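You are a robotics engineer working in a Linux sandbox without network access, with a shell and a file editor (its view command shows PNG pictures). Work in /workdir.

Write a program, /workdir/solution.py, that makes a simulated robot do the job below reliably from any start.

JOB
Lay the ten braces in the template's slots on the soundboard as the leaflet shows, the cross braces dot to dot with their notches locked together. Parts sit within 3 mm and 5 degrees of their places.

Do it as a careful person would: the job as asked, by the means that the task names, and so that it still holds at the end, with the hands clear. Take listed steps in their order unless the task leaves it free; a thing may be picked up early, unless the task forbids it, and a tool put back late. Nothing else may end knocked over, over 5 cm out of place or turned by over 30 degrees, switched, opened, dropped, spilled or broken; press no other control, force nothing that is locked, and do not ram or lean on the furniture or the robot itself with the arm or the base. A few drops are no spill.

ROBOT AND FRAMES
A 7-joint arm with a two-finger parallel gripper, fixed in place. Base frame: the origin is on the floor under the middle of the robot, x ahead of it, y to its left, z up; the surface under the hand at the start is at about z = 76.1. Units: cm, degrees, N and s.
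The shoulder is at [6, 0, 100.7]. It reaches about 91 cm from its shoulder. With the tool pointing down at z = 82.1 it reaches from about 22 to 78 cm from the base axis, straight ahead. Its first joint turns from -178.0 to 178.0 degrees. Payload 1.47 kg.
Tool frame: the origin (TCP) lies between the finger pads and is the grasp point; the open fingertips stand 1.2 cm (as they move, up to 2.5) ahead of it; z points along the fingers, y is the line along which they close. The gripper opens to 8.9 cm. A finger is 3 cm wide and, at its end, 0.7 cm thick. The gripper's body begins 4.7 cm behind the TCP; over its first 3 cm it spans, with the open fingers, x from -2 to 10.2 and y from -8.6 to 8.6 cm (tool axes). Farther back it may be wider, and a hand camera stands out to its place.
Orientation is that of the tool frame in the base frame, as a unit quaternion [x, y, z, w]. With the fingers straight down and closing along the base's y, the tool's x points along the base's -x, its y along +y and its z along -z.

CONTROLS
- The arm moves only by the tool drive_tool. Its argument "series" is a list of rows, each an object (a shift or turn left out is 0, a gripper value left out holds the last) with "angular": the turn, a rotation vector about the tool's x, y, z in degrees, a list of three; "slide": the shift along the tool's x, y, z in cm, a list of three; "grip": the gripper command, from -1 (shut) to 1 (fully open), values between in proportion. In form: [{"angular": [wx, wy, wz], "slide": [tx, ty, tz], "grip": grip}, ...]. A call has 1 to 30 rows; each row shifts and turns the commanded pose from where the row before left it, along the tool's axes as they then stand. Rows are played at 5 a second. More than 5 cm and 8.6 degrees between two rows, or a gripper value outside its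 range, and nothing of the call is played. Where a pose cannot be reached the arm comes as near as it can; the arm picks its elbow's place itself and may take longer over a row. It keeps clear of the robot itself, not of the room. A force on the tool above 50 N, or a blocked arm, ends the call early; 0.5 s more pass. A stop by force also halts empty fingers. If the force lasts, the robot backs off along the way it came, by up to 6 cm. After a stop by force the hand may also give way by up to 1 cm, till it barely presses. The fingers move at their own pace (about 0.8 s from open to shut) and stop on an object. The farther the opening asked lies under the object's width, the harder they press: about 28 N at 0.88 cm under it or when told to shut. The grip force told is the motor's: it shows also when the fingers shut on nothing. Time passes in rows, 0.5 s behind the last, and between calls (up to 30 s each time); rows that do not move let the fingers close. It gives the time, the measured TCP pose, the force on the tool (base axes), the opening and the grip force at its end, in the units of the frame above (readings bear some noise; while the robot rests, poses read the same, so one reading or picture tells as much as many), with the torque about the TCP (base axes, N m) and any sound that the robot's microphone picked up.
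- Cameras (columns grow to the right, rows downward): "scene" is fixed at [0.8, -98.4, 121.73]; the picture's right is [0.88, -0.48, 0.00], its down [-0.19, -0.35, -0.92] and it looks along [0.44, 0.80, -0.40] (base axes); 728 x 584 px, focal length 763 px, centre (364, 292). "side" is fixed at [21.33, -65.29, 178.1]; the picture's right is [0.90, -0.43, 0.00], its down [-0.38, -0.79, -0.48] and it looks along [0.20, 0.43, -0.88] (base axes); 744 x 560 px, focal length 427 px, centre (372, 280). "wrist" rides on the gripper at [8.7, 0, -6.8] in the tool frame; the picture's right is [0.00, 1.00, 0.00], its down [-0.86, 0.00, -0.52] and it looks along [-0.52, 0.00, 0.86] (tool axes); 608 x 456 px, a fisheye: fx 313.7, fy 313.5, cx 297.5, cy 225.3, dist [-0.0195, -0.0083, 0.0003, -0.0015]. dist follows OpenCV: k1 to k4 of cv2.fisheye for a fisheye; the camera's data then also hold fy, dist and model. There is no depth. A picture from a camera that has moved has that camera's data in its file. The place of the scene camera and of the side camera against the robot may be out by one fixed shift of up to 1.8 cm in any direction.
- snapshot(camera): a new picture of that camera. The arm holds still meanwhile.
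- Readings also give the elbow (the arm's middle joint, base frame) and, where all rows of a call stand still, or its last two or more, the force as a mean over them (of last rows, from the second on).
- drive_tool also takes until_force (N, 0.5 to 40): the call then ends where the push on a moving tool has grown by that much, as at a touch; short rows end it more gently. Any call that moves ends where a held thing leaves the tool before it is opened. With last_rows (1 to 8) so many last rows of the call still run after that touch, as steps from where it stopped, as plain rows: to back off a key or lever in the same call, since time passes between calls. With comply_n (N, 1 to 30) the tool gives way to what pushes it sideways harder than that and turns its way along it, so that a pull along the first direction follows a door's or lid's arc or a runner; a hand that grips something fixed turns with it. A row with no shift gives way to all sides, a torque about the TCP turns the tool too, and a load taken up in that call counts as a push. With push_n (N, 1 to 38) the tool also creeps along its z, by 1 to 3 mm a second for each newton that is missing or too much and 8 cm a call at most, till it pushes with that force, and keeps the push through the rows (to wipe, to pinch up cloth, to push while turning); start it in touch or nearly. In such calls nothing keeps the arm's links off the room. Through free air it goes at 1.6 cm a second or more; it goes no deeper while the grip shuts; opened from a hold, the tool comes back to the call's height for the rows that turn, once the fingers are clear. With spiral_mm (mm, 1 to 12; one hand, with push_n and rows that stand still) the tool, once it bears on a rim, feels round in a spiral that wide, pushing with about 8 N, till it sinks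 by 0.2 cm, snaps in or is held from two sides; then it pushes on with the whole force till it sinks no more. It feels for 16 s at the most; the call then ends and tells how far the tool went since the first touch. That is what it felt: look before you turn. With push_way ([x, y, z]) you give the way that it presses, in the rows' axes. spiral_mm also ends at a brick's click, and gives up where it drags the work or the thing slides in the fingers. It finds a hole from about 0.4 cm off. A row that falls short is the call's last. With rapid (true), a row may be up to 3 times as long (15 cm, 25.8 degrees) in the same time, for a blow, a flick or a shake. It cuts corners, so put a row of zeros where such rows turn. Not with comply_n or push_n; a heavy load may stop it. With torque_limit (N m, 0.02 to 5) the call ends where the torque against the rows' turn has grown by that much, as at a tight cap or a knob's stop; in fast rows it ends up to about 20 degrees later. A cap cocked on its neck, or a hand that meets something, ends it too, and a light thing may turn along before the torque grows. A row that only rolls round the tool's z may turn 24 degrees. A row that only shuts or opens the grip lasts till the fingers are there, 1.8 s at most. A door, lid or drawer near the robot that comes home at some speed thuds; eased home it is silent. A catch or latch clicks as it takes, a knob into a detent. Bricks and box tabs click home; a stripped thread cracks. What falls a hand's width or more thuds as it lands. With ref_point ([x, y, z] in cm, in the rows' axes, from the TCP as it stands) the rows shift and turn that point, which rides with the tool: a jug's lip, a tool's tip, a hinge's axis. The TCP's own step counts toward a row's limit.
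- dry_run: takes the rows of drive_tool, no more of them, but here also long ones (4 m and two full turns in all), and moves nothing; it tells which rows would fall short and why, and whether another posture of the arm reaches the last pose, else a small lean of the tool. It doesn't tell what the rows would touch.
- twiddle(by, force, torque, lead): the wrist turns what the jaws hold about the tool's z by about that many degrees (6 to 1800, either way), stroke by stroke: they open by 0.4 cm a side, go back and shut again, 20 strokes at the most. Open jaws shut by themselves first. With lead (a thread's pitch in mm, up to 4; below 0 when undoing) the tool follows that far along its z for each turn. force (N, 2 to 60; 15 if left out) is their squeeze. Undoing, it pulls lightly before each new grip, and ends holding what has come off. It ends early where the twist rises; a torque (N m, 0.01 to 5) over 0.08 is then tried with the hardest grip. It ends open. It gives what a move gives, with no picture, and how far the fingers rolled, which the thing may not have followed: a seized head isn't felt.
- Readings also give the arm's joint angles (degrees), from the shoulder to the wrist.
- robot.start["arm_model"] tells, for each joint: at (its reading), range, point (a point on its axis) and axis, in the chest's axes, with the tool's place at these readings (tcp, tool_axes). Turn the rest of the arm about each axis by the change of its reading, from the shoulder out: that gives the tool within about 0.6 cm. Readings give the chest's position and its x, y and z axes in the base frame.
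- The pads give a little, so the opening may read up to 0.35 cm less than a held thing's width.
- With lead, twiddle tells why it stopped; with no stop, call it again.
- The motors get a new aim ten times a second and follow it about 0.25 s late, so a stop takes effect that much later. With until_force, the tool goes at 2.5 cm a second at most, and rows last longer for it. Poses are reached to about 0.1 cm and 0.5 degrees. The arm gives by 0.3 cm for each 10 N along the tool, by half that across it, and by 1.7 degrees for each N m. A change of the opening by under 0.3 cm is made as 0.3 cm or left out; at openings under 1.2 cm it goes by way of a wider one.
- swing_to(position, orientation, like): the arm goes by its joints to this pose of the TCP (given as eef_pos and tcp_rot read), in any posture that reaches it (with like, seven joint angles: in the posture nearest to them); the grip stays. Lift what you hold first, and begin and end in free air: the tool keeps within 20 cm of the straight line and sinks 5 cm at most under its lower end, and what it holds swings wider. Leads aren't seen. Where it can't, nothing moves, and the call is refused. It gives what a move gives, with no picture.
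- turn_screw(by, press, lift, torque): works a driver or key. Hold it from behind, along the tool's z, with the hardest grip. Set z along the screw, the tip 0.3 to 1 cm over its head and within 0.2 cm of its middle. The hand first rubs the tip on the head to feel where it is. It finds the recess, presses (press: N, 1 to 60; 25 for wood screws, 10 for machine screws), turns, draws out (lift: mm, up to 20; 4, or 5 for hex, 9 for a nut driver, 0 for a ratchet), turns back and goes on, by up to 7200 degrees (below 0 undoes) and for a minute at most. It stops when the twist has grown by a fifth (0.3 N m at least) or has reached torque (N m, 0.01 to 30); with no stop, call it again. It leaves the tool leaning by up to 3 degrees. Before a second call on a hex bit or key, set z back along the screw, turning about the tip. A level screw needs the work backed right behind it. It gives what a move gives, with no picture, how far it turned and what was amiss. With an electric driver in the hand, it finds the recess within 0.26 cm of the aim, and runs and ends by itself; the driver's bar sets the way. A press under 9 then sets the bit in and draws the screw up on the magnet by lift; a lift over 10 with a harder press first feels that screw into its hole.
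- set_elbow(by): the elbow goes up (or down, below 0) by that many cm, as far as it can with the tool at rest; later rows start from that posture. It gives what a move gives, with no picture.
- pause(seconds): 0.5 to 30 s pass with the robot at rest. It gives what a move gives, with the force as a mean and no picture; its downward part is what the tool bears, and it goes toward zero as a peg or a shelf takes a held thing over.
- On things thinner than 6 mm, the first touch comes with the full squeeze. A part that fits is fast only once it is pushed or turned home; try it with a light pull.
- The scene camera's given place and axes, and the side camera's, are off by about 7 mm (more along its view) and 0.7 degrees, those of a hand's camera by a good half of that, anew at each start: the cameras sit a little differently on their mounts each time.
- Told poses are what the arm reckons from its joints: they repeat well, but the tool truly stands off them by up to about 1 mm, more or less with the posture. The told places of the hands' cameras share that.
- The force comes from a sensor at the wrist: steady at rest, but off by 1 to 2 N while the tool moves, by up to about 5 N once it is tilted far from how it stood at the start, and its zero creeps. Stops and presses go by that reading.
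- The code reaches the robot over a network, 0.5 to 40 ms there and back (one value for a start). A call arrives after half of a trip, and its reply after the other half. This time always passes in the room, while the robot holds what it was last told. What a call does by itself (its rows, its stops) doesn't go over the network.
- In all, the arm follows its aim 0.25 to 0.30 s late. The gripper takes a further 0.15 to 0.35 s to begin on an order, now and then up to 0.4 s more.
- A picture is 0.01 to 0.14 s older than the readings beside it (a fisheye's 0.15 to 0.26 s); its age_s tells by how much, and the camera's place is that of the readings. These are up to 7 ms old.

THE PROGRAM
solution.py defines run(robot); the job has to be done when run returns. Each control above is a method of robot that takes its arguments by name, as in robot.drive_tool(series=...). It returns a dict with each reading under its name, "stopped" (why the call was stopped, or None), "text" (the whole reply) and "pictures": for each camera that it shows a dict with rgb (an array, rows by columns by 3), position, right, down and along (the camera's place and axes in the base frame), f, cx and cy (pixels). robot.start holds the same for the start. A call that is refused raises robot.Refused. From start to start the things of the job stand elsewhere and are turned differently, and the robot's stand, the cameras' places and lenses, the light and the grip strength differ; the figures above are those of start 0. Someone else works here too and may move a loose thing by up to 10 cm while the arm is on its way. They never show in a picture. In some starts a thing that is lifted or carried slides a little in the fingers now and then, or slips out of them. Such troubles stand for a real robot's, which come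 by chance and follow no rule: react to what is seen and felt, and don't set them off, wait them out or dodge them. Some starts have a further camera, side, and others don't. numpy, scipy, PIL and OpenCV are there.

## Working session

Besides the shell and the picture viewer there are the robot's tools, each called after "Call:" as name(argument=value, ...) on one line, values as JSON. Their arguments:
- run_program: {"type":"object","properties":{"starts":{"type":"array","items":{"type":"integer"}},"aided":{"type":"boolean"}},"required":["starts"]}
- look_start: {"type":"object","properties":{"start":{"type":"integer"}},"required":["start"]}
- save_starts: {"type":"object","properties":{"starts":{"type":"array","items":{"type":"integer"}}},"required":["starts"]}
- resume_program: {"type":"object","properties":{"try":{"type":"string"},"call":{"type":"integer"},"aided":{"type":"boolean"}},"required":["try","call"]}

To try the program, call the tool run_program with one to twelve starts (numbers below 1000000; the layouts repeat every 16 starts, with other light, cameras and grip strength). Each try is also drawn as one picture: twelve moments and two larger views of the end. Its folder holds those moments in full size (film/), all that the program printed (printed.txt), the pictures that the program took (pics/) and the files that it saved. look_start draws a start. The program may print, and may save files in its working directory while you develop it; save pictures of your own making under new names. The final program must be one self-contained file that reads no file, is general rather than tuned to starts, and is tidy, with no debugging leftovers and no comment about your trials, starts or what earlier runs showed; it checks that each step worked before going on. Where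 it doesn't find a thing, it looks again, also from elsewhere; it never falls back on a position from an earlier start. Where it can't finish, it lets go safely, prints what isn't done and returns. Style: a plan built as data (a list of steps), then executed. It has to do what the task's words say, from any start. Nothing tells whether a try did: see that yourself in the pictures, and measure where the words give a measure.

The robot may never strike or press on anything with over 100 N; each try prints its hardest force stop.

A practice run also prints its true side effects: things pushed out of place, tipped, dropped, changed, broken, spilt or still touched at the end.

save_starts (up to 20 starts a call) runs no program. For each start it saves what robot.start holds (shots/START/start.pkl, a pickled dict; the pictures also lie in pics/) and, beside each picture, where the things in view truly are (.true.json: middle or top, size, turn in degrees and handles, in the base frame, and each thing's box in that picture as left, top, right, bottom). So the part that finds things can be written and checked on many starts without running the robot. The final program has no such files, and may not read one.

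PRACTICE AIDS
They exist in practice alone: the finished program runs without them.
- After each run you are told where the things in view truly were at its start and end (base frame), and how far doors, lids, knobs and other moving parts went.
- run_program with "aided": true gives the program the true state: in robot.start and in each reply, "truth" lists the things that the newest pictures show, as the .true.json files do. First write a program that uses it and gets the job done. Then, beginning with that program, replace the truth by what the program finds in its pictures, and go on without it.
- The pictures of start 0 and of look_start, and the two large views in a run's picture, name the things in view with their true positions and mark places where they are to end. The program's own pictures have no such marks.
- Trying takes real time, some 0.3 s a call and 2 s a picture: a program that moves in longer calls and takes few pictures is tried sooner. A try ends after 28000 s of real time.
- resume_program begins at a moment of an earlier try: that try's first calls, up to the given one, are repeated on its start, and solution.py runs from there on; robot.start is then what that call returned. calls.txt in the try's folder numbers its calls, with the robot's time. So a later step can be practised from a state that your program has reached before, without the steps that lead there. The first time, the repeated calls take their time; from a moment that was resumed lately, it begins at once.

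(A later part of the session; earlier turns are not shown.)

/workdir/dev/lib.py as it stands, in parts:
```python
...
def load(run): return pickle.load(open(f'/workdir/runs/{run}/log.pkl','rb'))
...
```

```bash
cd /workdir; sed -n 300,515p dev/parts/e_job.py
```

```text
            self.scan(self.lost_at, 36)
            self.lost_at = None
        x, y = (np.linspace(12 - half, half - 12, 1 + int(half / 13)) for half in self.room.half_size)
        places = sorted((apply(self.room.table, (*place, 0)) for place in product(x, y)),
                        key=lambda place: np.linalg.norm(place - near))
        places = [place for place in places if np.linalg.norm(place[:2] - self.arm.base) < 88]
        for _ in range(2 * len(places)):
            partial = [seen for seen in self.sightings if seen.cut and not seen.looked_at
                       and seen.length < kind.length + 1 and seen.dot in ("", kind.dot)]
            if any(seen.tries < 2 for seen in self.candidates(kind)) or not places:
                partial = [seen for seen in partial if seen.on_board]
                if not partial:
                    break
            if partial:
                self.inspect(min(partial, key=lambda seen: seen.distance(near)))
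            else:
                self.scan(places.pop(0), 36)

    # ------------------------------------------------------------ taking a brace

    def finger_room(self, grasp, own):
        """How much room the opened fingers have from the board and the other braces."""
        points = apply(grasp.tool, [(x, side * (grasp.gap / 2 + y), FINGER_TIP)
                                    for x, y, side in product((-1.5, -0.5, 0.5, 1.5), (0.2, 0.8), (1, -1))])
        others = [other for other in self.sightings if other is not own]
        lowest = points[:, 2].min() - self.board[2, 3]
        rooms = [np.inf]
        if lowest < -1.0:
            rooms.append(beyond_outline(apply(inverse(self.board), points)).min() - BASE_RIM)
        elif lowest < 1.2:
            others += [Sighting(pose, seated.length) for seated, pose in self.braces_on_board(self.board)]
        return min(rooms + [other.distance(points).min() - 0.5 for other in others])

    def plan_grasp(self, shape, brace, own=None, lean=None, tilts=TILTS):
        """The best grasp that the arm reaches clear of the room, or None."""
        farthest = shape.length / 2 - (shape.taper + 0.6 if shape.upright else 0.1)
        alongs = [along for along in (0, 0.6, 1.2, 2.2, 3, 4.5, 6, 7, 9, 12) if along <= farthest]
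        alongs += [-along for along in alongs if along]
        if shape is RED:
            alongs = [along for along in alongs if abs(along - NOTCH_AT) > 1.5]
        sides = [(brace, 0), (brace, 180) if shape.dot or lean else (brace @ level(0, 0, 0, 180), 0)]
        rolls = [roll for roll in tilts if abs(roll) <= 18] + ([lean] if lean else [])
        grasps = [grasp_at(shape, pose, along, turn, pitch, roll, lean)
                  for (pose, turn), along, pitch, roll in product(sides, alongs, tilts, rolls)
                  if np.hypot(pitch, roll) < 26]
        best = None
        for grasp in sorted(grasps, key=lambda grasp: grasp.cost):
            if best and grasp.cost >= best.cost:
                break
            postures = [self.arm.posture(grasp.tool)]
            if postures[0] is None:
                continue
            postures.append(self.arm.posture(backed_off(grasp.tool, 10)))
            if postures[1] is None:
                continue
            room = min(self.clearance(joints, grasp.gap) for joints in postures)
            fingers, twist = self.finger_room(grasp, own), abs(postures[0][6])
            missed = sum(np.linalg.norm(place - grasp.tool[:2, 3]) < 1 for place in self.missed_at)
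            grasp.cost += (2 * max(0, 2 - room) + 100 * (room < 0.3) + 6 * max(0, 0.6 - fingers) + 20 * (fingers < 0)
                           + 0.05 * max(0, twist - 135) + 0.002 * twist + 3 * missed)
            if best is None or grasp.cost < best.cost:
                best = grasp
        return best if best and best.cost < 100 else None

    def approach(self, shape, pose, sighting, lean=None):
        """Brings the hand to 10 cm over the best grasp of the shape, which it gives."""
        grasp = self.plan_grasp(shape, pose, sighting, lean)
        if grasp is None:
            raise Trouble("the hand cannot get at it")
        trace("grasp", round(grasp.cost, 2), grasp.good, offset(DOWN, grasp.in_hand), offset(grasp.tool @ grasp.in_hand, pose)[3:], self.arm.posture(grasp.tool))  # DEV
        change = np.abs(offset(self.arm.aim, backed_off(grasp.tool, 10)))
        if change[:3].max() > 3.5 or change[3:].max() > 15:
            self.travel(backed_off(grasp.tool, 10))
        return grasp

    def grip(self, shape, grasp):
        """Goes down to the grasp and shuts the fingers; tells whether they hold something."""
        if shape.upright:
            blocked = self.move(backed_off(grasp.tool, 2), grasp.tool, step=0.4, force=5)
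        else:
            blocked = self.move(backed_off(grasp.tool, 2.2), step=0.5, force=5)
            if not blocked and self.move(backed_off(grasp.tool, -0.5), step=0.1, force=TOUCH) and grasp.rebound > 0.1:
                self.move(backed_off(self.arm.aim, grasp.rebound))
        if not blocked:
            self.arm.set_gap(0)
        trace("closed", blocked, self.arm.gap, offset(grasp.tool, self.arm.pose), self.arm.reading["ft_force"])  # DEV
        if blocked or self.arm.gap < 0.45:
            self.missed_at.append(grasp.tool[:2, 3])
            self.move(backed_off(grasp.tool, 10))
            return False
        x, _, z = offset(grasp.tool, self.arm.pose)[:3]
        self.held, self.in_hand, self.marks = shape, inverse(rigid((x, 0, z))) @ grasp.in_hand, None
        return True

    def lift(self, sighting):
        self.sightings.remove(sighting)
        self.move(backed_off(self.arm.aim, 1), step=0.5)
        self.rise()

    def let_go(self, play=0.6):
        """Opens the fingers by so much and draws them off; a hand that is rolled far goes sideways."""
        self.held = None
        self.arm.set_gap(max(1.35, self.arm.gap + play))
        back = -self.arm.aim[:3, 2]
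        self.move(rigid(1.8 * (back if back[2] > 0.85 else unit(back * (1, 1, 0.3)))) @ self.arm.aim, step=0.5)

    def note_marks(self, view):
        """Notes just how the part of the brace that sticks out of the fingers looks, while it is still on the table."""
        pose = view.tool @ self.in_hand
        edges = brace_edges(view, self.held, pose)
        edges = edges.only(apply(self.in_hand, edges.points)[:, 0] > FINGER_HALF_WIDTH)
        change, _ = fit_edges([(view, edges, lambda values: nudged(pose, values))],
                              (0.2, 0.1, FIXED, FIXED, FIXED, 0.2), (5, 3, 2, 2))
        trace("held", change, shares_of(edges, _))  # DEV
        self.in_hand = nudged(self.in_hand, change) @ rigid((0 if self.held.dot else END_ALLOWANCE, 0, 0))
        self.marks = traced_edges(view, edges, view.tool @ self.in_hand)

    def still_in_place(self, view):
        """Whether the brace sits in the fingers as it was taken, or has at most sunk a little."""
        pose = view.tool @ self.in_hand
        for spread, reaches in (([FIXED] * 6, (2,)), ((0.04, 0.02, 0.3, FIXED, 1, 0.1), (6, 3, 2))):
            change, miss = fit_edges([(view, self.marks, lambda values: nudged(pose, values))], spread, reaches)
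            trace("  same" if len(reaches) == 1 else "  slid", change, shares_of(self.marks, miss))  # DEV
            if min(shares_of(self.marks, miss).values(), default=0) > 0.5:
                return abs(change[0]) < 0.15 and abs(change[2]) < 0.35 and abs(change[4]) < 2.5
        return False

    def take(self, kind, sighting):
        """Picks up the sighted brace if it stands or lies on the table; tells whether it can be laid like this."""
        grasp = self.approach(kind, sighting.pose, sighting)
        self.arm.set_gap(grasp.gap + 1.5)
        view = self.look()
        brace = identify(view, kind, sighting)
        others = [other for other in KINDS if other is not kind and sighting.misfit(other) < 1]
        if brace is None:
            sighting.kind = next((other for other in others if identify(view, other, sighting) is not None), None)
            return False
        shape, lean, sighting.pose = kind, None, brace
        if brace[2, 2] < 0.7:
            shape, way = kind.on_its_side(), np.sign(brace[2, 1])
            lean = way * lean_for(kind)
            sighting.pose = brace @ inverse(toppling(kind, way))
        sighting.length, sighting.cut = kind.length, False
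        grasp = self.approach(shape, sighting.pose, sighting, lean)
        self.arm.set_gap(grasp.gap)
        if self.move(backed_off(grasp.tool, 6), backed_off(grasp.tool, 2.5)):
            raise Trouble("the hand did not get to it")
        again, shares = fit_on_table(self.look(), kind, brace, 0.2)
        if max(shares["side"], shares.get("taper", 0)) < 0.6:
            self.move(backed_off(grasp.tool, 10))
            return False
        grasp.tool = again @ inverse(brace) @ grasp.tool
        if not self.grip(shape, grasp):
            return False
        if shape.upright and abs(self.arm.gap - shape.width) > 0.12:
            sighting.kind = next((other for other in others if abs(self.arm.gap - other.width) < 0.1), None)
            self.let_go()
            return False
        if grasp.good and shape.upright:
            self.note_marks(self.look())
        self.lift(sighting)
        if grasp.good and not shape.upright and self.arm.gap > kind.height - 0.25:
            self.stand_up(kind, np.sign(grasp.tool[:3, 1] @ brace[:3, 2]))
        return grasp.good and shape.upright

    def take_fallen(self, kind, sighting):
        """Picks up a brace that rests on other things; two views tell how it runs."""
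        seen = []
        for side in (8, -8):
            view = self.look_at(apply(sighting.pose, (0, side, 0)), 27)
            same = [new for new in (sight_braces(view, self.board, self.room, self.braces_on_board(self.board))
                                    if view else []) if new.overlaps(sighting, 3)]
            if not same:
                return
            seen.append(max(same, key=lambda new: new.length))
        start, end = triangulated(*sorted(seen, key=lambda new: -new.length))
        x, y, z = unit(end - start)
        middle = (start + end) / 2
        middle[2] = max(middle[2] - 0.65, self.room.table[2, 3])
        pose = level(*middle, np.degrees(np.arctan2(y, x))) @ rigid(turn=(0, -np.degrees(np.arcsin(z)), 0))
        trace("fallen", start, end)  # DEV
        shape = kind.on_its_side()
        grasp = self.approach(shape, pose, sighting)
        self.arm.set_gap(grasp.gap)
        self.move(backed_off(grasp.tool, 4))
        if self.grip(shape, grasp):
            self.lift(sighting)

    def way_to_roll(self, rolls):
        """Postures in which the hand takes these rolls at one free place, low over the table if that can be."""
        middle, height = self.arm.bearing(self.board[:, 3]), self.room.table[2, 3] + 22
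        spots = [np.r_[self.arm.base + radius * direction(middle + aside), height]
                 for radius, aside in product((44, 50), range(-50, 51, 10))]

        def cost(spot):
            over_board = beyond_outline(apply(inverse(self.board), spot)) < 7
            near_edge = self.room.edge_distances(spot).min() < 10
            return np.linalg.norm(spot - self.arm.pose[:3, 3]) + 100 * (over_board or near_edge)

        for spot in sorted(spots, key=cost):
            way = [self.arm.posture(rigid(spot) @ tool_down(self.arm.bearing(spot), 0, roll)) for roll in rolls]
            if all(joints is not None for joints in way) and self.least_margin(way) >= 2:
                return way
        raise Trouble("there is no room to turn it over")

    def stand_up(self, kind, top_side):
        """Turns upright a brace that is held aslant by its foot and its top.

        The hand rolls till it points a little upward, with the foot on the lower finger. When the
        fingers open for a moment, the brace tips over onto that finger, and they shut on its sides.
        The wide brace would slide instead. It is let down on the edge of its foot, and the upper finger,
        barely opened, pushes it upright as the hand draws off.
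        """
        if kind is WIDE:
            self.set_down(kind, -top_side * TIPPING_ROLL, play=0.15)
            return
```

```bash
cd /workdir; cat dev/parts/a_base.py dev/parts/d_arm.py
```

```text
"""Lays the ten braces into the slots of the soundboard's template.

Lengths are in cm, angles in degrees, poses are 4 x 4 matrices. A brace's frame has its origin
in the middle of its foot, x along it (toward the dot, if it has one) and z up. The board's frame
lies in the template's top, with x toward the tail and y toward the blue dot.
"""
from collections import Counter
from dataclasses import dataclass, replace
from itertools import product

import cv2
import numpy as np
from scipy.interpolate import CubicSpline
from scipy.ndimage import gaussian_filter1d
from scipy.spatial.transform import Rotation

# ---------------------------------------------------------------- the parts


@dataclass(frozen=True)
class Kind:
    """A brace's shape: a flat top between two tapers."""
    name: str
    length: float
    width: float
    height: float
    taper: float
    end_height: float
    dot: str = ""

    def profile(self):
        """The corners (x, z) of the top, from one end to the other."""
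        share, rise = np.array([0, 0.435, 1]), np.array([0, 0.585, 1])
        x = self.length / 2 - self.taper * share
        z = self.end_height + (self.height - self.end_height) * rise
        return np.r_[-x, x[::-1]], np.r_[z, z[::-1]]

    @property
    def upright(self):
        return self.height > self.width

    def upside_down(self):
        """The shape that a camera sees from above when the brace stands on its top."""
        return replace(self, end_height=self.height, dot="")

    def on_its_side(self):
        """The shape that the fingers meet when the brace lies on its side."""
        return replace(self, width=self.height, height=self.width, dot="")


RED = Kind("red-dotted cross brace", 29.5, 0.8, 1.6, 6.0, 0.48, "red")
BLUE = Kind("blue-dotted cross brace", 29.5, 0.8, 1.6, 6.0, 0.48, "blue")
LONG_TONE = Kind("long tone bar", 19.05, 0.65, 1.44, 4.5, 0.45)
SHORT_TONE = Kind("short tone bar", 14.4, 0.65, 1.44, 3.45, 0.45)
FINGER = Kind("finger brace", 4.8, 0.65, 1.35, 1.2, 0.48)
WIDE = Kind("wide transverse brace", 20.4, 1.2, 1.7, 3.45, 0.51)
NARROW = Kind("narrow transverse brace", 14.4, 0.9, 1.5, 2.8, 0.5)
KINDS = (RED, BLUE, LONG_TONE, SHORT_TONE, FINGER, WIDE, NARROW)
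NOTCH_AT, DOT_AT, DOT_RADIUS, DOT_RISE = 3.25, 7.43, 0.315, 0.05


@dataclass(frozen=True)
class Step:
    """One brace and its slot, given by its middle and direction in the board's frame."""
    kind: Kind
    x: float
    y: float
    turn: float


PLAN = [
    Step(RED, 1.942, 2.299, -135.0),
    Step(BLUE, 1.942, -2.299, 135.0),
    Step(LONG_TONE, 14.263, -0.600, -69.10),
    Step(SHORT_TONE, 18.016, 3.603, -66.68),
    Step(FINGER, 3.147, 8.034, -75.0),
    Step(FINGER, 6.194, 11.072, -75.0),
    Step(FINGER, 3.147, -8.034, 75.0),
    Step(FINGER, 6.194, -11.072, 75.0),
    Step(WIDE, -14.074, 0.0, 90.0),
    Step(NARROW, -18.274, 0.0, 90.0),
]

SLOT_DEPTH, SLOT_PLAY_ALONG, SLOT_PLAY_ACROSS = 0.5, 0.21, 0.11
BOARD_HEIGHT, USUAL_TOP = 2.6, 76.6
SOUNDBOARD_RIM, BASE_RIM = 1.0, 1.8
HOLE = (-7.828, 0.0, 4.484)
BOARD_DOTS = {"red": (-6.468, -8.029, 0.615), "blue": (-6.468, 8.029, 0.615)}
BRIDGE_PLATE = np.array([[5.444, 2.961], [8.292, 5.619], [8.292, -5.619], [5.444, -2.961]])
OUTLINE = CubicSpline(np.linspace(0, np.pi, 37), [
    23.43, 23.46, 23.52, 23.54, 23.50, 23.35, 23.08, 22.70, 22.13, 21.35, 20.39, 19.23, 17.89,
    16.44, 14.97, 13.56, 12.40, 11.51, 10.82, 10.35, 10.06, 9.92, 9.96, 10.21, 10.75, 11.74,
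    13.43, 15.74, 17.94, 19.57, 20.70, 21.27, 21.37, 21.26, 21.14, 21.06, 21.05], bc_type="clamped")
LEAFLET_WIDTH, LEAFLET_DEPTH, LEAFLET_HEIGHT, LEAFLET_LEAN = 42.0, 19.3, 26.5, 30.0

# ---------------------------------------------------------------- poses


def rigid(shift=(0, 0, 0), turn=(0, 0, 0)):
    pose = np.eye(4)
    pose[:3, :3] = cv2.Rodrigues(np.radians(np.array(turn, float)))[0]
    pose[:3, 3] = shift
    return pose


def level(x, y, z, turn):
    return rigid((x, y, z), (0, 0, turn))


def nudged(pose, change):
    """The pose shifted and turned along its own axes."""
    return pose @ rigid(change[:3], change[3:6])


def raised(pose, by):
    return rigid((0, 0, by)) @ pose


def inverse(pose):
    return np.linalg.inv(pose)


def offset(start, end):
    """The shift and turn, along the axes of start, that lead to end."""
    step = inverse(start) @ end
    return np.r_[step[:3, 3], Rotation.from_matrix(step[:3, :3]).as_rotvec(degrees=True)]


def apply(pose, points):
    return np.asarray(points) @ pose[:3, :3].T + pose[:3, 3]


def heading(pose):
    return np.degrees(np.arctan2(pose[1, 0], pose[0, 0]))


def wrapped(angle):
    return (angle + 180) % 360 - 180


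def direction(angle):
    return np.array([np.cos(np.radians(angle)), np.sin(np.radians(angle))])


def unit(vectors):
    return vectors / (np.linalg.norm(vectors, axis=-1, keepdims=True) + 1e-12)


def outline(grow=0.0, count=240):
    """Points round the template and their outward normals."""
    angle = np.linspace(-np.pi, np.pi, count, endpoint=False)
    radius, slope = OUTLINE(np.abs(angle))[:, None], (OUTLINE(np.abs(angle), 1) * np.sign(angle))[:, None]
    radial = np.c_[np.cos(angle), np.sin(angle)]
    normal = unit(radial * radius - radial[:, ::-1] * [-1, 1] * slope)
    return radial * radius + grow * normal, normal


def beyond_outline(points):
    """About how far points, given in the board's frame, lie outside the template's outline."""
    angle = np.abs(np.arctan2(points[..., 1], points[..., 0]))
    radius = OUTLINE(angle)
    return (np.hypot(points[..., 0], points[..., 1]) - radius) * radius / np.hypot(radius, OUTLINE(angle, 1))


def spine(length, count):
    """Points along a brace's foot, in its frame."""
    return np.outer(np.linspace(-0.5, 0.5, count), (length, 0, 0))


def toppling(kind, way):
    """The frame of a brace that lies on its side, in the frame of the shape that it then has."""
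    return rigid((0, way * kind.height / 2, kind.width / 2), (90 * way, 0, 0))


def slot_pose(step):
    """The frame of the seated brace in the board's frame."""
    return level(step.x, step.y, -SLOT_DEPTH, step.turn)


# ---------------------------------------------------------------- the arm

STILL = [{}, {}]
FELL_SHORT = "it fell short"
DOWN = np.diag([1.0, -1, -1, 1])


class Trouble(Exception):
    """A step did not work out."""


def tool_down(turn=0.0, pitch=0.0, roll=0.0):
    """Fingers down, the camera's side toward turn; a pitch above 0 makes the camera look more steeply down."""
    return level(0, 0, 0, turn) @ DOWN @ rigid(turn=(0, pitch, 0)) @ rigid(turn=(roll, 0, 0))


def grip_for(gap):
    return float(np.clip(2 * gap / FULL_GAP - 1, -1, 1))


def hand_spheres(gap):
    """Spheres (x, y, z, radius) in the tool's frame that cover the hand."""
    knuckle = np.interp(gap, [0, FULL_GAP], [4.6, 7.0])
    pairs = [(0, gap / 2 + 0.2, 1.0, 1.7), (0, knuckle, -4.6, 2.0), (0, 3.0, -7.5, 3.4), (0, 2.6, -12, 3.9)]
    singles = [(9.4, 0, -8.0, 2.3), (6, 0, -10.5, 1.5), (-3.5, 0, -9.5, 3.0),
               (0, 0, -16, 4.8), (0, 0, -21, 4.9), (0, 0, -25, 5.0)]
    return np.array(pairs + [(x, -y, z, radius) for x, y, z, radius in pairs] + singles)


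class Arm:
    """Moves the arm and keeps its last readings and the pose it was last told to take."""

    def __init__(self, robot):
        self.robot, self.reading = robot, robot.start
        model, chest = robot.start["arm_model"], robot.start["chest position"]
        self.rest = np.array(model["at"])
        self.limits = np.array(model["range"])
        self.points = np.array(model["point"]) + chest
        self.axes = unit(np.array(model["axis"]))
        self.rest_tool = rigid(np.add(model["tcp"], chest),
                               Rotation.from_matrix(np.array(model["tool_axes"]).T).as_rotvec(degrees=True))
        self.base = self.points[0, :2]
        self.aim = self.pose

    @property
    def pose(self):
        return rigid(self.reading["eef_pos"], Rotation.from_quat(self.reading["tcp_rot"]).as_rotvec(degrees=True))

    @property
    def gap(self):
        return self.reading["finger_gap"]

    @property
    def joints(self):
        return np.array(self.reading["joint angles"])

    def bearing(self, point):
        return np.degrees(np.arctan2(point[1] - self.base[1], point[0] - self.base[0]))

    def forward(self, joints):
        """The tool's pose, and a point on and the direction of each joint's axis."""
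        link, points, axes = np.eye(4), [], []
        for point, axis, angle in zip(self.points, self.axes, joints - self.rest):
            points.append(apply(link, point))
            axes.append(link[:3, :3] @ axis)
            turn = rigid(turn=axis * angle)
            turn[:3, 3] = point - apply(turn, point)
            link = link @ turn
        return link @ self.rest_tool, np.array(points), np.array(axes)

    def posture(self, pose):
        """The joint angles, elbow up, that reach the pose with some room to spare, or None."""
        bearing = self.bearing(pose[:3, 3])
        joints = np.array([bearing, 15, 0, 110, 0, 55, wrapped(bearing - heading(pose))])
        free = [0, 1, 3, 4, 5, 6]
        for _ in range(25):
            tool, points, axes = self.forward(joints)
            miss = np.r_[pose[:3, 3] - tool[:3, 3], 30 * cv2.Rodrigues(pose[:3, :3] @ tool[:3, :3].T)[0].ravel()]
            if np.abs(miss).max() < 1e-3:
                joints[6] = wrapped(joints[6])
                inside = np.all((joints > self.limits[:, 0] + 3) & (joints < self.limits[:, 1] - 3))
                easy = joints[3] > 32 and abs(joints[4]) < 100 and joints[5] > 12 and abs(joints[6]) < 169
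                return joints if inside and easy else None
            jacobian = np.c_[np.cross(axes, tool[:3, 3] - points), 30 * axes][free].T
            step = np.degrees(np.linalg.solve(jacobian.T @ jacobian + 0.01 * np.eye(6), jacobian.T @ miss))
            joints[free] += step / max(1, np.abs(step).max() / 25)
        return None

    def spheres(self, joints, gap):
        """Spheres in the base frame that cover the hand and the forearm."""
        tool, points, _ = self.forward(joints)
        hand = hand_spheres(gap)
        forearm = np.linspace(points[3], points[5], 6) - (0, 0, 2)
        return np.r_[apply(tool, hand[:, :3]), forearm], np.r_[hand[:, 3], np.full(6, 7.0)]

    def note(self, reading):
        self.reading = reading
        return reading["stopped"]

    def swing(self, joints, pose=None):
        """Goes by the joints to their pose, or to one near it; gives why the move was stopped, if it was."""
        pose = self.forward(joints)[0] if pose is None else pose
        target = {"position": pose[:3, 3].tolist(),
                  "orientation": Rotation.from_matrix(pose[:3, :3]).as_quat().tolist()}
        for posture in ({"like": joints.tolist()}, {}):
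            try:
                stopped = self.note(self.robot.swing_to(**target, **posture))
            except self.robot.Refused:
                continue
            self.aim = self.pose if stopped else pose
            return stopped
        return self.move(pose)

    def move(self, *poses, step=2.0, force=None):
        """Goes along straight lines through the poses; gives why the move was stopped, if it was."""
        path = [self.aim]
        for pose in poses:
            start, change = path[-1], offset(path[-1], pose)
            count = int(max(np.linalg.norm(change[:3]) / step, np.linalg.norm(change[3:]) / 7)) + 1
            path += [nudged(start, change * (k + 1) / count) for k in range(count)]
        limit = {"until_force": force} if force else {}
        for first in range(0, len(path) - 1, 28):
            part = path[first:first + 29]
            changes = [offset(start, end) for start, end in zip(part, part[1:])]
            rows = [{"slide": change[:3].tolist(), "angular": change[3:].tolist()} for change in changes]
            stopped = self.note(self.robot.drive_tool(series=rows + STILL, **limit))
            self.aim = part[-1]
            if stopped:
                way = unit(part[-1][:3, 3] - part[0][:3, 3])
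                self.aim = rigid(way * (way @ (self.pose[:3, 3] - part[-1][:3, 3]))) @ part[-1]
            if np.any(np.abs(offset(self.aim, self.pose)) > (0.3, 0.3, 0.3, 1.2, 1.2, 1.2)):
                self.aim = self.pose
                return stopped or FELL_SHORT
            if stopped:
                return stopped
        return None

    def feel_for_opening(self, size):
        """Presses down lightly and feels round in a spiral of so many mm till the tool sinks.

        Then the place it got to becomes the aim, so that the arm is left without strain.
        """
        down = -self.aim[2, :3]
        self.note(self.robot.drive_tool(series=STILL, push_n=5, spiral_mm=size, push_way=down.tolist()))
        self.aim = rigid(self.pose[:3, 3] - self.aim[:3, 3]) @ self.aim
        return self.swing(self.joints, self.aim)

    def set_gap(self, gap):
        self.note(self.robot.drive_tool(series=[{"grip": grip_for(gap)}]))

    def loosen(self, gap, rows):
        """Opens the fingers for just so many rows; these move a hair, so that they don't wait for the fingers."""
        opening = [{"slide": [0.02, 0, 0], "grip": grip_for(gap)}] * rows
        self.note(self.robot.drive_tool(series=opening + [{"slide": [-0.02 * rows, 0, 0], "grip": -1}] + 2 * STILL))

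    def open_wide(self):
        if self.gap < FULL_GAP - 0.5:
            self.set_gap(FULL_GAP)
```

```bash
cd /workdir; cat dev/x_notch.py dev/truths.py dev/tr.sh dev/harness.py; ls runs | tail -20
```

```text
_put_in = Job.put_in
def x_put_in(self, seat, board, hover):
    if self.held is not BLUE: return _put_in(self, seat, board, hover)
    rng = np.random.default_rng(int(abs(self.robot.start["eef_pos"][0] * 100 + self.robot.start["eef_pos"][1] * 1e4)))
    aim0 = self.arm.aim
    for k in range(6):
        e = np.r_[0.13 * direction(rng.uniform(0, 360)) * rng.uniform(0.7, 1.3), 0]
        w = rigid((board @ seat)[:3, :3] @ e)
        self.move(w @ aim0, step=0.5)
        n = len(self.robot.log)
        h = _put_in(self, seat, w @ board, hover)
        T = {t['name'][:3]: (t['tilt'], t['foot_top_z']) for t in self.arm.reading['truth'] if 'cross' in t['name']}
        trace("RESULT", e[:2].round(2), round(h, 2), len(self.robot.log) - n, str(T))
        self.move(raised(self.arm.aim, aim0[2, 3] - self.arm.aim[2, 3]), step=0.5)
    self.move(aim0)
    return _put_in(self, seat, board, hover)
Job.put_in = x_put_in
del PLAN[2:]
import sys
exec(open('/workdir/dev/lib.py').read())
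run=sys.argv[1]; L=load(run)
for i in range(int(sys.argv[2]),int(sys.argv[3])+1):
    n,k,r=L[i]
    if not isinstance(r,dict): continue
    print(i,n,end=' ')
    if 'eef_pos' in r: print(r['eef_pos'],'gap',r['finger_gap'],'F',r['ft_force'],end=' ')
    for t in r.get('truth',[]):
        if any(t['name'].startswith(p) for p in sys.argv[4:]): print('|',t['name'][:4],t['centre'],t['yaw'],t.get('tilt'),t.get('foot_top_z'),end=' ')
    print()
    if 'push_n' in k: print('     ',r['text'][:400].replace('\n',' '))
#!/bin/bash
awk -F'[][|]' -v a=$2 -v b=$3 '$2>=a && $2<=b' /workdir/runs/$1/trace.txt | grep -v "${4:-push on}" | grep -v "STOPPED drive_tool the push" | sed 's/  */ /g' | cut -c1-${5:-170}

# ---- development harness
import pickle as _pickle, sys as _sys, time as _time, traceback as _tb
np.set_printoptions(suppress=True, linewidth=250, precision=3)
_TRACE = open("trace.txt", "w")
def _fmt(a):
    if isinstance(a, dict): return "{" + " ".join(f"{k}:{v:.2f}" for k, v in sorted(a.items())) + "}"
    return str(a)
class _Rec:
    def __init__(s, robot):
        s._r = robot; s.start = robot.start; s.Refused = robot.Refused; s.log = [("start", {}, robot.start)]; s.pics = 0
    def __getattr__(s, name):
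        def call(**k):
            try: r = getattr(s._r, name)(**k)
            except s.Refused as e:
                s.log.append((name, k, str(e))); trace("REFUSED", name, e); raise
            s.log.append((name, k, r))
            if name == "snapshot": s.pics += 1
            if r.get("stopped") and "as much as was asked" not in r["stopped"]: trace("STOPPED", name, r["stopped"])
            for line in r.get("text", "").splitlines():
                if any(w in line for w in ("thud", "click", "sound", "heard", "short")): trace("TEXT", line)
            return r
        return call
_REC = None
def trace(*a):
    print(f"[{len(_REC.log) - 1}|{_REC.pics}]", *map(_fmt, a), file=_TRACE, flush=True)
_run = run
def run(robot):
    global _REC
    _REC = _Rec(robot); t0 = _time.time()
    try: _run(_REC)
    except Exception: trace(_tb.format_exc()); raise
    finally:
        trace("END real", round(_time.time() - t0), "cpu", round(_time.process_time()))
        _pickle.dump(_REC.log, open("log.pkl", "wb"))
037_start50
037_start51
037_start52
037_start53
037_start54
037_start55
037_start56
037_start57
037_start58
037_start59
038_start48
038_start50
038_start53
038_start54
038_start56
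038_start58
039_start48
039_start51
039_start54
039_start56
```

```bash
cd /workdir; dev/tr.sh 039_start54 60 125; python3 dev/truths.py 039_start54 70 100 red blue | cut -c1-250
```

```text
[64|17] board seen [ 0.003 0.03 -0.004 -0.013 -0.007 0.028] 383 0.92
[67|18] same [ 0.001 -0. -0.001 0. 0. -0. ] {dot:1.00 side:1.00}
[67|18] board seen [ 0.034 0.058 0.007 0.036 -0.019 0.033] 702 0.91
[67|18] hover error [0.066 0.071 1.922 0.099 0.053 0.089]
[69|19] same [ 0.001 -0. -0.001 0. 0. -0. ] {dot:1.00 side:1.00}
[69|19] board seen [ 0.002 0.048 -0.005 0.023 0.021 0.028] 700 0.92
[69|19] hover error [-0.031 0.038 1.937 0.09 0.085 0.091]
[71|19] DOWN blue-dotted cross brace 0 [-0.115 -0.022 0.122 0.081 0.081 0.157] [0.1, -0.6, 0.5]
[73|19] spiral [ 0.061 -0.126 0.122 -0. 0.324 0.157] [1.0, 0.5, 1.4]
[75|19] spiral [ 0.081 -0.12 0.082 -0.243 -0.73 -0.167] [-0.4, 1.3, 1.5]
[76|19] centred [ 0.011 -0.065] 0.12 [0.3, -1.1, 0.9]
[76|19] RESULT [-0.13 0.06] 0.12 6 {'red': (0, [76.1, 77.7]), 'blu': (0, [76.1, 77.8])}
[79|19] DOWN blue-dotted cross brace 0 [ 0.024 -0.06 0.702 -0.243 -0.081 -0.005] [0.7, 0.8, 0.7]
[81|19] hop [0. 0.] [-0.024 0.012] 0.74
[83|19] hop [ 0. -0.1] [ 0.046 -0.068] 0.82
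[85|19] hop [0. 0.1] [-0.064 -0.018] 0.73
[87|19] hop [-0.1 0. ] [-0.024 0.022] 0.78
[89|19] hop [0.1 0. ] [0.036 0.022] 0.81
[91|19] hop [-0.1 -0.1] [-0.054 -0.058] 0.72
[93|19] hop [ 0.1 -0.1] [ 0.086 -0.048] 0.88
[95|19] hop [0.1 0.1] [ 0.012 -0.013] 0.79
[97|19] hop [-0.1 0.1] [-0.029 0.057] 0.76
[99|19] hop [0. 0.] [-0.019 0.067] 0.76
[99|19] RESULT [0.12 0.01] 0.76 21 {'red': (41, [76.0, 77.8]), 'blu': (1, [76.6, 78.5])}
[102|19] DOWN blue-dotted cross brace 0 [-0.156 -0.17 1.592 -0.243 -0.081 -0.005] [2.2, 0.8, 0.7]
[104|19] hop [0. 0.] [0.062 0.09 ] 1.52
[106|19] hop [ 0. -0.1] [-0.083 -0.204] 1.62
[108|19] hop [0. 0.1] [-0.043 0.116] 0.58
[110|19] hop [-0.1 0. ] [-0.043 0.084] 0.62
[112|19] hop [0.1 0. ] [0.158 0.063] 0.78
[114|19] hop [-0.1 -0.1] [0.022 0.067] 0.95
[116|19] hop [ 0.1 -0.1] [0.068 0.071] 0.87
[118|19] hop [0.1 0.1] [0.112 0.066] 0.72
[120|19] hop [-0.1 0.1] [-0.064 0.07 ] 0.59
[122|19] hop [0. 0.] [-0.039 0.055] 0.75
[122|19] RESULT [-0.04 -0.09] 0.75 21 {'red': (41, [76.0, 77.8]), 'blu': (1, [76.7, 78.4])}
[125|19] DOWN blue-dotted cross brace 0 [-0.185 -0.241 1.572 -0.081 0.081 0.157] [0.1, 0.2, 0.5]
70 drive_tool [41.09, 42.3, 81.07] gap 0.8 F [0.3, -0.1, 0.4] | red- [37.8, 38.9, 76.9] 0.0 0 [76.1, 77.7] | blue [41.1, 42.3, 78.7] -90.0 0 [77.9, 79.5] 
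71 drive_tool [41.06, 42.27, 79.27] gap 0.8 F [0.1, -0.6, 0.5] | red- [37.8, 39.0, 76.9] 0.0 0 [76.1, 77.7] | blue [41.0, 42.2, 76.9] -90.0 0 [76.1, 77.7] 
72 drive_tool [40.96, 42.07, 79.24] gap 0.84 F [3.6, 1.5, 4.3] | red- [37.8, 38.9, 76.9] 0.0 0 [76.1, 77.7] | blue [41.0, 42.1, 76.9] -90.0 1 [76.1, 77.7] 
      time_s: 140.6 eef_pos: [40.96, 42.07, 79.24] tcp_rot: [0.713, -0.702, 0.001, -0.007] ft_force: [3.6, 1.5, 4.3] mean force: [0.01, -0.31, 5.04] wrist_torque: [0.02, -0.01, -0.53] finger_gap: 0.84 finger_force: 28.0 joint angles: [99.6, 44.8, -56
73 swing_to [40.96, 42.08, 79.27] gap 0.8 F [1.0, 0.5, 1.4] | red- [37.7, 38.9, 76.9] 0.0 0 [76.1, 77.7] | blue [40.9, 42.1, 76.9] -90.0 0 [76.1, 77.8] 
74 drive_tool [41.02, 42.12, 79.21] gap 0.84 F [3.1, 6.0, 2.3] | red- [37.7, 38.9, 76.9] 0.0 0 [76.1, 77.7] | blue [41.0, 42.1, 76.9] -90.0 0 [76.1, 77.7] 
      time_s: 158.6 eef_pos: [41.02, 42.12, 79.21] tcp_rot: [-0.703, 0.711, -0.003, -0.009] ft_force: [3.1, 6.0, 2.3] mean force: [0.55, -0.19, 4.54] wrist_torque: [-0.07, -0.07, 0.49] finger_gap: 0.84 finger_force: 28.2 joint angles: [96.1, 43.4, -5
75 swing_to [40.98, 42.12, 79.23] gap 0.8 F [-0.4, 1.3, 1.5] | red- [37.7, 38.9, 76.9] 0.0 0 [76.1, 77.7] | blue [41.0, 42.1, 76.9] -90.0 0 [76.1, 77.7] 
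76 drive_tool [41.05, 42.28, 79.27] gap 0.8 F [0.3, -1.1, 0.9] | red- [37.7, 39.0, 76.9] 0.0 0 [76.1, 77.7] | blue [41.0, 42.2, 76.9] -90.0 0 [76.1, 77.8] 
77 drive_tool [41.01, 42.31, 81.13] gap 0.8 F [0.2, -0.2, 0.3] | red- [37.7, 39.1, 76.9] 0.0 17 [76.1, 77.8] | blue [41.0, 42.3, 78.8] -90.0 1 [77.8, 79.8] 
78 drive_tool [40.99, 42.08, 81.02] gap 0.8 F [0.2, -0.2, 0.1] | red- [37.7, 39.1, 76.9] 0.0 17 [76.1, 77.8] | blue [41.0, 42.1, 78.7] -90.0 1 [77.7, 79.7] 
79 drive_tool [41.04, 42.14, 79.85] gap 0.8 F [0.7, 0.8, 0.7] | red- [37.7, 39.2, 76.9] 0.0 35 [76.0, 77.8] | blue [41.0, 42.1, 77.5] -90.0 1 [76.5, 78.5] 
80 drive_tool [41.06, 41.97, 80.17] gap 0.8 F [0.1, -0.1, 0.3] | red- [37.7, 39.2, 76.9] 0.0 38 [76.0, 77.8] | blue [41.0, 41.9, 77.8] -90.0 1 [76.9, 78.8] 
81 drive_tool [41.08, 42.04, 79.89] gap 0.8 F [0.3, 0.6, 0.7] | red- [37.7, 39.2, 76.9] 0.0 39 [76.0, 77.8] | blue [41.0, 42.0, 77.6] -90.0 1 [76.6, 78.6] 
82 drive_tool [40.95, 41.92, 80.23] gap 0.8 F [2.2, -0.9, 0.2] | red- [37.8, 39.2, 76.9] 0.0 40 [76.0, 77.8] | blue [41.0, 41.9, 77.9] -90.0 1 [76.9, 78.9] 
83 drive_tool [41.0, 41.97, 79.97] gap 0.8 F [1.6, -0.1, 0.6] | red- [37.8, 39.2, 76.9] 0.0 41 [76.0, 77.8] | blue [41.0, 41.9, 77.6] -90.0 1 [76.7, 78.6] 
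84 drive_tool [41.06, 41.95, 80.3] gap 0.8 F [-0.2, 0.0, 0.0] | red- [37.8, 39.2, 76.9] 0.0 41 [76.0, 77.8] | blue [41.0, 41.9, 78.0] -90.0 1 [77.0, 78.9] 
85 drive_tool [41.05, 42.08, 79.88] gap 0.8 F [0.3, 0.6, 0.8] | red- [37.8, 39.2, 76.9] 0.0 41 [76.0, 77.8] | blue [41.0, 42.0, 77.6] -90.0 1 [76.6, 78.5] 
86 drive_tool [41.09, 41.97, 80.19] gap 0.8 F [-0.4, -0.3, 0.1] | red- [37.8, 39.2, 76.9] 0.0 41 [76.0, 77.8] | blue [41.1, 41.9, 77.9] -90.0 1 [76.9, 78.8] 
87 drive_tool [41.09, 42.04, 79.93] gap 0.8 F [0.1, 0.3, 0.1] | red- [37.8, 39.2, 76.9] 0.0 41 [76.0, 77.8] | blue [41.1, 42.0, 77.6] -90.0 1 [76.6, 78.6] 
88 drive_tool [41.11, 41.89, 80.21] gap 0.8 F [-0.3, -0.1, 0.1] | red- [37.8, 39.2, 76.9] 0.0 41 [76.0, 77.8] | blue [41.1, 41.8, 77.9] -90.0 1 [76.9, 78.8] 
89 drive_tool [41.09, 41.98, 79.96] gap 0.8 F [0.1, 0.9, 0.6] | red- [37.8, 39.2, 76.9] 0.0 41 [76.0, 77.8] | blue [41.1, 41.9, 77.6] -90.0 1 [76.7, 78.6] 
90 drive_tool [41.01, 42.06, 80.28] gap 0.8 F [1.2, -0.3, 0.9] | red- [37.8, 39.2, 76.9] 0.0 41 [76.0, 77.8] | blue [41.0, 42.0, 78.0] -90.0 1 [77.0, 78.9] 
91 drive_tool [41.01, 42.07, 79.87] gap 0.8 F [1.4, 0.5, 0.9] | red- [37.8, 39.2, 76.9] 0.0 41 [76.0, 77.8] | blue [41.0, 42.1, 77.5] -90.0 1 [76.6, 78.5] 
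92 drive_tool [41.02, 41.97, 80.15] gap 0.8 F [3.1, 1.0, -0.2] | red- [37.8, 39.2, 76.9] 0.0 41 [76.0, 77.8] | blue [41.0, 41.9, 77.8] -90.0 1 [76.8, 78.8] 
93 drive_tool [41.02, 41.93, 80.03] gap 0.8 F [1.7, 0.2, 0.9] | red- [37.8, 39.2, 76.9] 0.0 41 [76.0, 77.8] | blue [41.0, 41.9, 77.7] -90.0 1 [76.7, 78.6] 
94 drive_tool [41.1, 41.88, 80.34] gap 0.8 F [0.7, 0.0, 0.8] | red- [37.8, 39.2, 76.9] 0.0 41 [76.0, 77.8] | blue [41.1, 41.9, 78.0] -90.0 1 [77.0, 79.0] 
95 drive_tool [41.06, 42.0, 79.94] gap 0.8 F [0.4, 1.4, 0.9] | red- [37.8, 39.2, 76.9] 0.0 41 [76.0, 77.8] | blue [41.0, 42.0, 77.6] -90.0 1 [76.6, 78.6] 
96 drive_tool [41.13, 41.99, 80.26] gap 0.8 F [-1.0, -0.5, 0.0] | red- [37.8, 39.2, 76.9] 0.0 41 [76.0, 77.8] | blue [41.1, 42.0, 77.9] -90.0 1 [76.9, 78.9] 
97 drive_tool [41.13, 42.04, 79.91] gap 0.8 F [-0.6, 0.5, 0.6] | red- [37.8, 39.2, 76.9] 0.0 41 [76.0, 77.8] | blue [41.1, 42.0, 77.6] -90.0 1 [76.6, 78.6] 
98 drive_tool [41.15, 41.95, 80.19] gap 0.8 F [-0.4, -0.5, 0.6] | red- [37.8, 39.2, 76.9] 0.0 41 [76.0, 77.8] | blue [41.1, 41.9, 77.9] -90.0 1 [76.9, 78.8] 
99 drive_tool [41.14, 42.04, 79.91] gap 0.8 F [0.2, 0.2, 0.8] | red- [37.8, 39.2, 76.9] 0.0 41 [76.0, 77.8] | blue [41.1, 42.0, 77.6] -90.0 1 [76.6, 78.5] 
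100 drive_tool [41.12, 42.0, 81.03] gap 0.8 F [0.7, 0.0, 0.6] | red- [37.8, 39.2, 76.9] 0.0 41 [76.0, 77.8] | blue [41.1, 42.0, 78.7] -90.0 1 [77.7, 79.7] 
```

```bash
cd /workdir; cat > dev/first_tilt.py <<'E'
import sys
exec(open('/workdir/dev/lib.py').read())
for run in sys.argv[1:]:
    L=load(run); prev=0; n=0
    for i,(nm,k,r) in enumerate(L):
        if not isinstance(r,dict): continue
        t=[t for t in r.get('truth',[]) if t['name'].startswith('red')]
        if not t: continue
        t=t[0]
        if t['centre'][2]>76.5 and t['centre'][2]<77.6 and abs(t['tilt']-prev)>2 and i>40:
            rows=k.get('series',[])
            s=np.sum([row.get('slide',[0,0,0]) for row in rows],axis=0) if rows else ''
            print(run,i,nm,'push_n' in k,'slide',np.round(s,2) if rows else '',r.get('eef_pos'),r.get('ft_force'),'tilt',prev,'->',t['tilt'],t['foot_top_z'])
            n+=1
            if n>6: break
        prev=t['tilt']
E
python3 dev/first_tilt.py 039_start48 039_start51 039_start56 037_start54 038_start48 038_start50 038_start53 038_start54 038_start56 038_start58; for s in 48 51 56; do grep RESULT runs/039_start$s/trace.txt | head -6; done
```

```text
039_start48 69 drive_tool False slide [ 0.   -0.    1.27] [43.66, -4.23, 79.77] [0.3, 0.1, -0.3] tilt 0 -> 41 [76.0, 77.7]
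039_start48 71 drive_tool False slide [ 0.   -0.    1.25] [43.85, -4.28, 79.69] [0.1, 0.2, 0.5] tilt 42 -> 38 [76.1, 77.8]
039_start48 72 drive_tool False slide [-0.02  0.08 -0.3 ] [43.74, -4.27, 80.01] [0.1, 0.4, -0.1] tilt 38 -> 60 [76.1, 77.6]
039_start48 73 drive_tool False slide [ 0.   -0.    1.17] [43.81, -4.24, 79.9] [0.2, 0.5, 0.9] tilt 60 -> 57 [76.1, 77.7]
039_start48 74 drive_tool False slide [ 0.18  0.03 -0.3 ] [43.58, -4.39, 80.24] [0.2, 0.3, -0.1] tilt 57 -> 60 [76.1, 77.6]
039_start48 81 drive_tool False slide [ 0.  -0.   1.5] [43.75, -4.36, 79.97] [0.0, 0.2, 0.5] tilt 60 -> 57 [76.1, 77.7]
039_start48 82 drive_tool False slide [-0.14 -0.03 -0.3 ] [43.82, -4.35, 80.27] [-0.5, -0.1, -0.3] tilt 57 -> 60 [76.1, 77.6]
039_start51 83 drive_tool False slide [ 0.01 -0.    2.17] [48.84, 5.6, 79.89] [0.9, 0.5, -0.1] tilt 0 -> 8 [76.1, 77.8]
039_start51 84 drive_tool False slide [ 0.03 -0.13 -0.3 ] [48.76, 5.49, 80.17] [-1.6, 1.1, -0.2] tilt 8 -> 37 [76.0, 77.8]
039_start56 106 drive_tool False slide [ 0.   -0.    1.28] [43.68, -9.26, 80.08] [0.7, 0.9, -0.1] tilt 0 -> 6 [76.1, 77.7]
039_start56 107 drive_tool False slide [-0.05 -0.19 -0.3 ] [43.77, -9.37, 80.39] [-0.3, 0.5, -0.1] tilt 6 -> 59 [76.1, 77.6]
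039_start56 110 drive_tool False slide [ 0.   -0.    1.51] [43.81, -9.26, 80.2] [0.3, 1.0, 0.6] tilt 59 -> 56 [76.1, 77.7]
039_start56 111 drive_tool False slide [ 0.14  0.   -0.3 ] [43.74, -9.41, 80.49] [0.2, 0.4, -0.1] tilt 56 -> 60 [76.1, 77.6]
039_start56 112 drive_tool False slide [ 0.   -0.    1.54] [43.75, -9.34, 79.95] [0.5, 1.0, 0.7] tilt 60 -> 37 [76.0, 77.8]
037_start54 67 drive_tool True slide [0 0 0] [40.94, 42.25, 79.96] [0.7, 0.2, 1.3] tilt 1 -> 40 [76.0, 77.8]
037_start54 179 drive_tool False slide [ 0.  0. -1.] [37.85, 39.05, 80.06] [-0.2, -0.4, -0.2] tilt 38 -> 73 [76.3, 77.5]
037_start54 180 drive_tool False slide [-0.    0.   -1.25] [37.85, 39.0, 81.29] [0.2, -0.8, 0.6] tilt 73 -> 61 [76.1, 77.6]
037_start54 201 drive_tool False slide [0 0 0] [37.89, 39.44, 79.6] [-0.2, 4.0, 5.5] tilt 61 -> 38 [76.0, 77.8]
037_start54 203 drive_tool False slide [ 0.   0.  -0.9] [37.71, 38.76, 80.1] [-4.6, -14.7, 14.5] tilt 39 -> 36 [76.0, 77.8]
037_start54 205 drive_tool False slide [ 0.    0.01 -1.14] [37.72, 38.64, 81.32] [0.2, -0.6, 0.7] tilt 34 -> 40 [76.0, 77.8]
038_start48 78 drive_tool False slide [ 0.   -0.    2.18] [43.74, -4.31, 79.73] [0.1, 0.4, 0.0] tilt 0 -> 6 [76.1, 77.7]
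038_start48 79 drive_tool False slide [ 0.07  0.05 -0.3 ] [43.66, -4.3, 80.08] [0.2, 0.3, -0.3] tilt 6 -> 0 [76.1, 77.7]
038_start56 91 drive_tool False slide [ 0.   -0.    1.36] [43.75, -9.29, 79.77] [0.2, 0.3, -0.3] tilt 0 -> 3 [76.1, 77.7]
038_start56 92 drive_tool False slide [ 0.04  0.08 -0.3 ] [43.68, -9.28, 80.15] [0.0, 0.4, -0.4] tilt 3 -> 0 [76.1, 77.7]
[85|18] RESULT [0.09 0.06] 0.71 21 {'red': (58, [76.1, 77.7]), 'blu': (1, [76.6, 78.6])}
[106|18] RESULT [-0.05  0.12] 0.44 19 {'red': (56, [76.1, 77.7]), 'blu': (2, [76.1, 78.7])}
[122|18] RESULT [ 0.13 -0.1 ] 0.28 14 {'red': (56, [76.1, 77.7]), 'blu': (2, [76.2, 78.7])}
[130|18] RESULT [-0.13  0.02] -0.02 6 {'red': (86, [76.5, 77.4]), 'blu': (1, [76.1, 78.4])}
[138|18] RESULT [-0.08  0.08] 0.03 6 {'red': (56, [76.1, 77.7]), 'blu': (1, [76.4, 78.5])}
[147|18] RESULT [ 0.05 -0.16] 0.1 7 {'red': (73, [76.3, 77.5]), 'blu': (1, [76.5, 78.5])}
[73|19] RESULT [-0.03 -0.09] -0.02 3 {'red': (0, [76.1, 77.7]), 'blu': (0, [76.1, 77.7])}
[76|19] RESULT [-0.09 -0.13] -0.02 1 {'red': (0, [76.1, 77.7]), 'blu': (0, [76.1, 77.7])}
[93|19] RESULT [0.1  0.12] 0.44 15 {'red': (40, [76.0, 77.8]), 'blu': (0, [76.6, 78.2])}
[104|19] RESULT [ 0.13 -0.06] 0.38 9 {'red': (41, [76.0, 77.8]), 'blu': (1, [76.5, 78.3])}
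[117|19] RESULT [-0.02 -0.1 ] 0.29 11 {'red': (40, [76.0, 77.8]), 'blu': (2, [76.1, 78.6])}
[140|19] RESULT [-0.02 -0.14] 1.26 21 {'red': (40, [76.0, 77.8]), 'blu': (2, [77.0, 79.6])}
[99|22] RESULT [0.1  0.02] 0.93 21 {'red': (0, [76.1, 77.7]), 'blu': (3, [76.1, 79.0])}
[122|22] RESULT [-0.09  0.03] 0.67 21 {'red': (41, [76.0, 77.8]), 'blu': (2, [76.1, 78.6])}
[145|22] RESULT [-0.07  0.06] 0.68 21 {'red': (41, [76.0, 77.8]), 'blu': (2, [76.1, 78.5])}
[168|22] RESULT [-0.13 -0.04] 0.92 21 {'red': (41, [76.0, 77.8]), 'blu': (2, [76.3, 78.7])}
[191|22] RESULT [ 0.09 -0.07] 0.92 21 {'red': (41, [76.0, 77.8]), 'blu': (2, [76.4, 78.8])}
[214|22] RESULT [ 0.14 -0.05] 1.02 21 {'red': (41, [76.0, 77.8]), 'blu': (1, [76.5, 78.8])}
```

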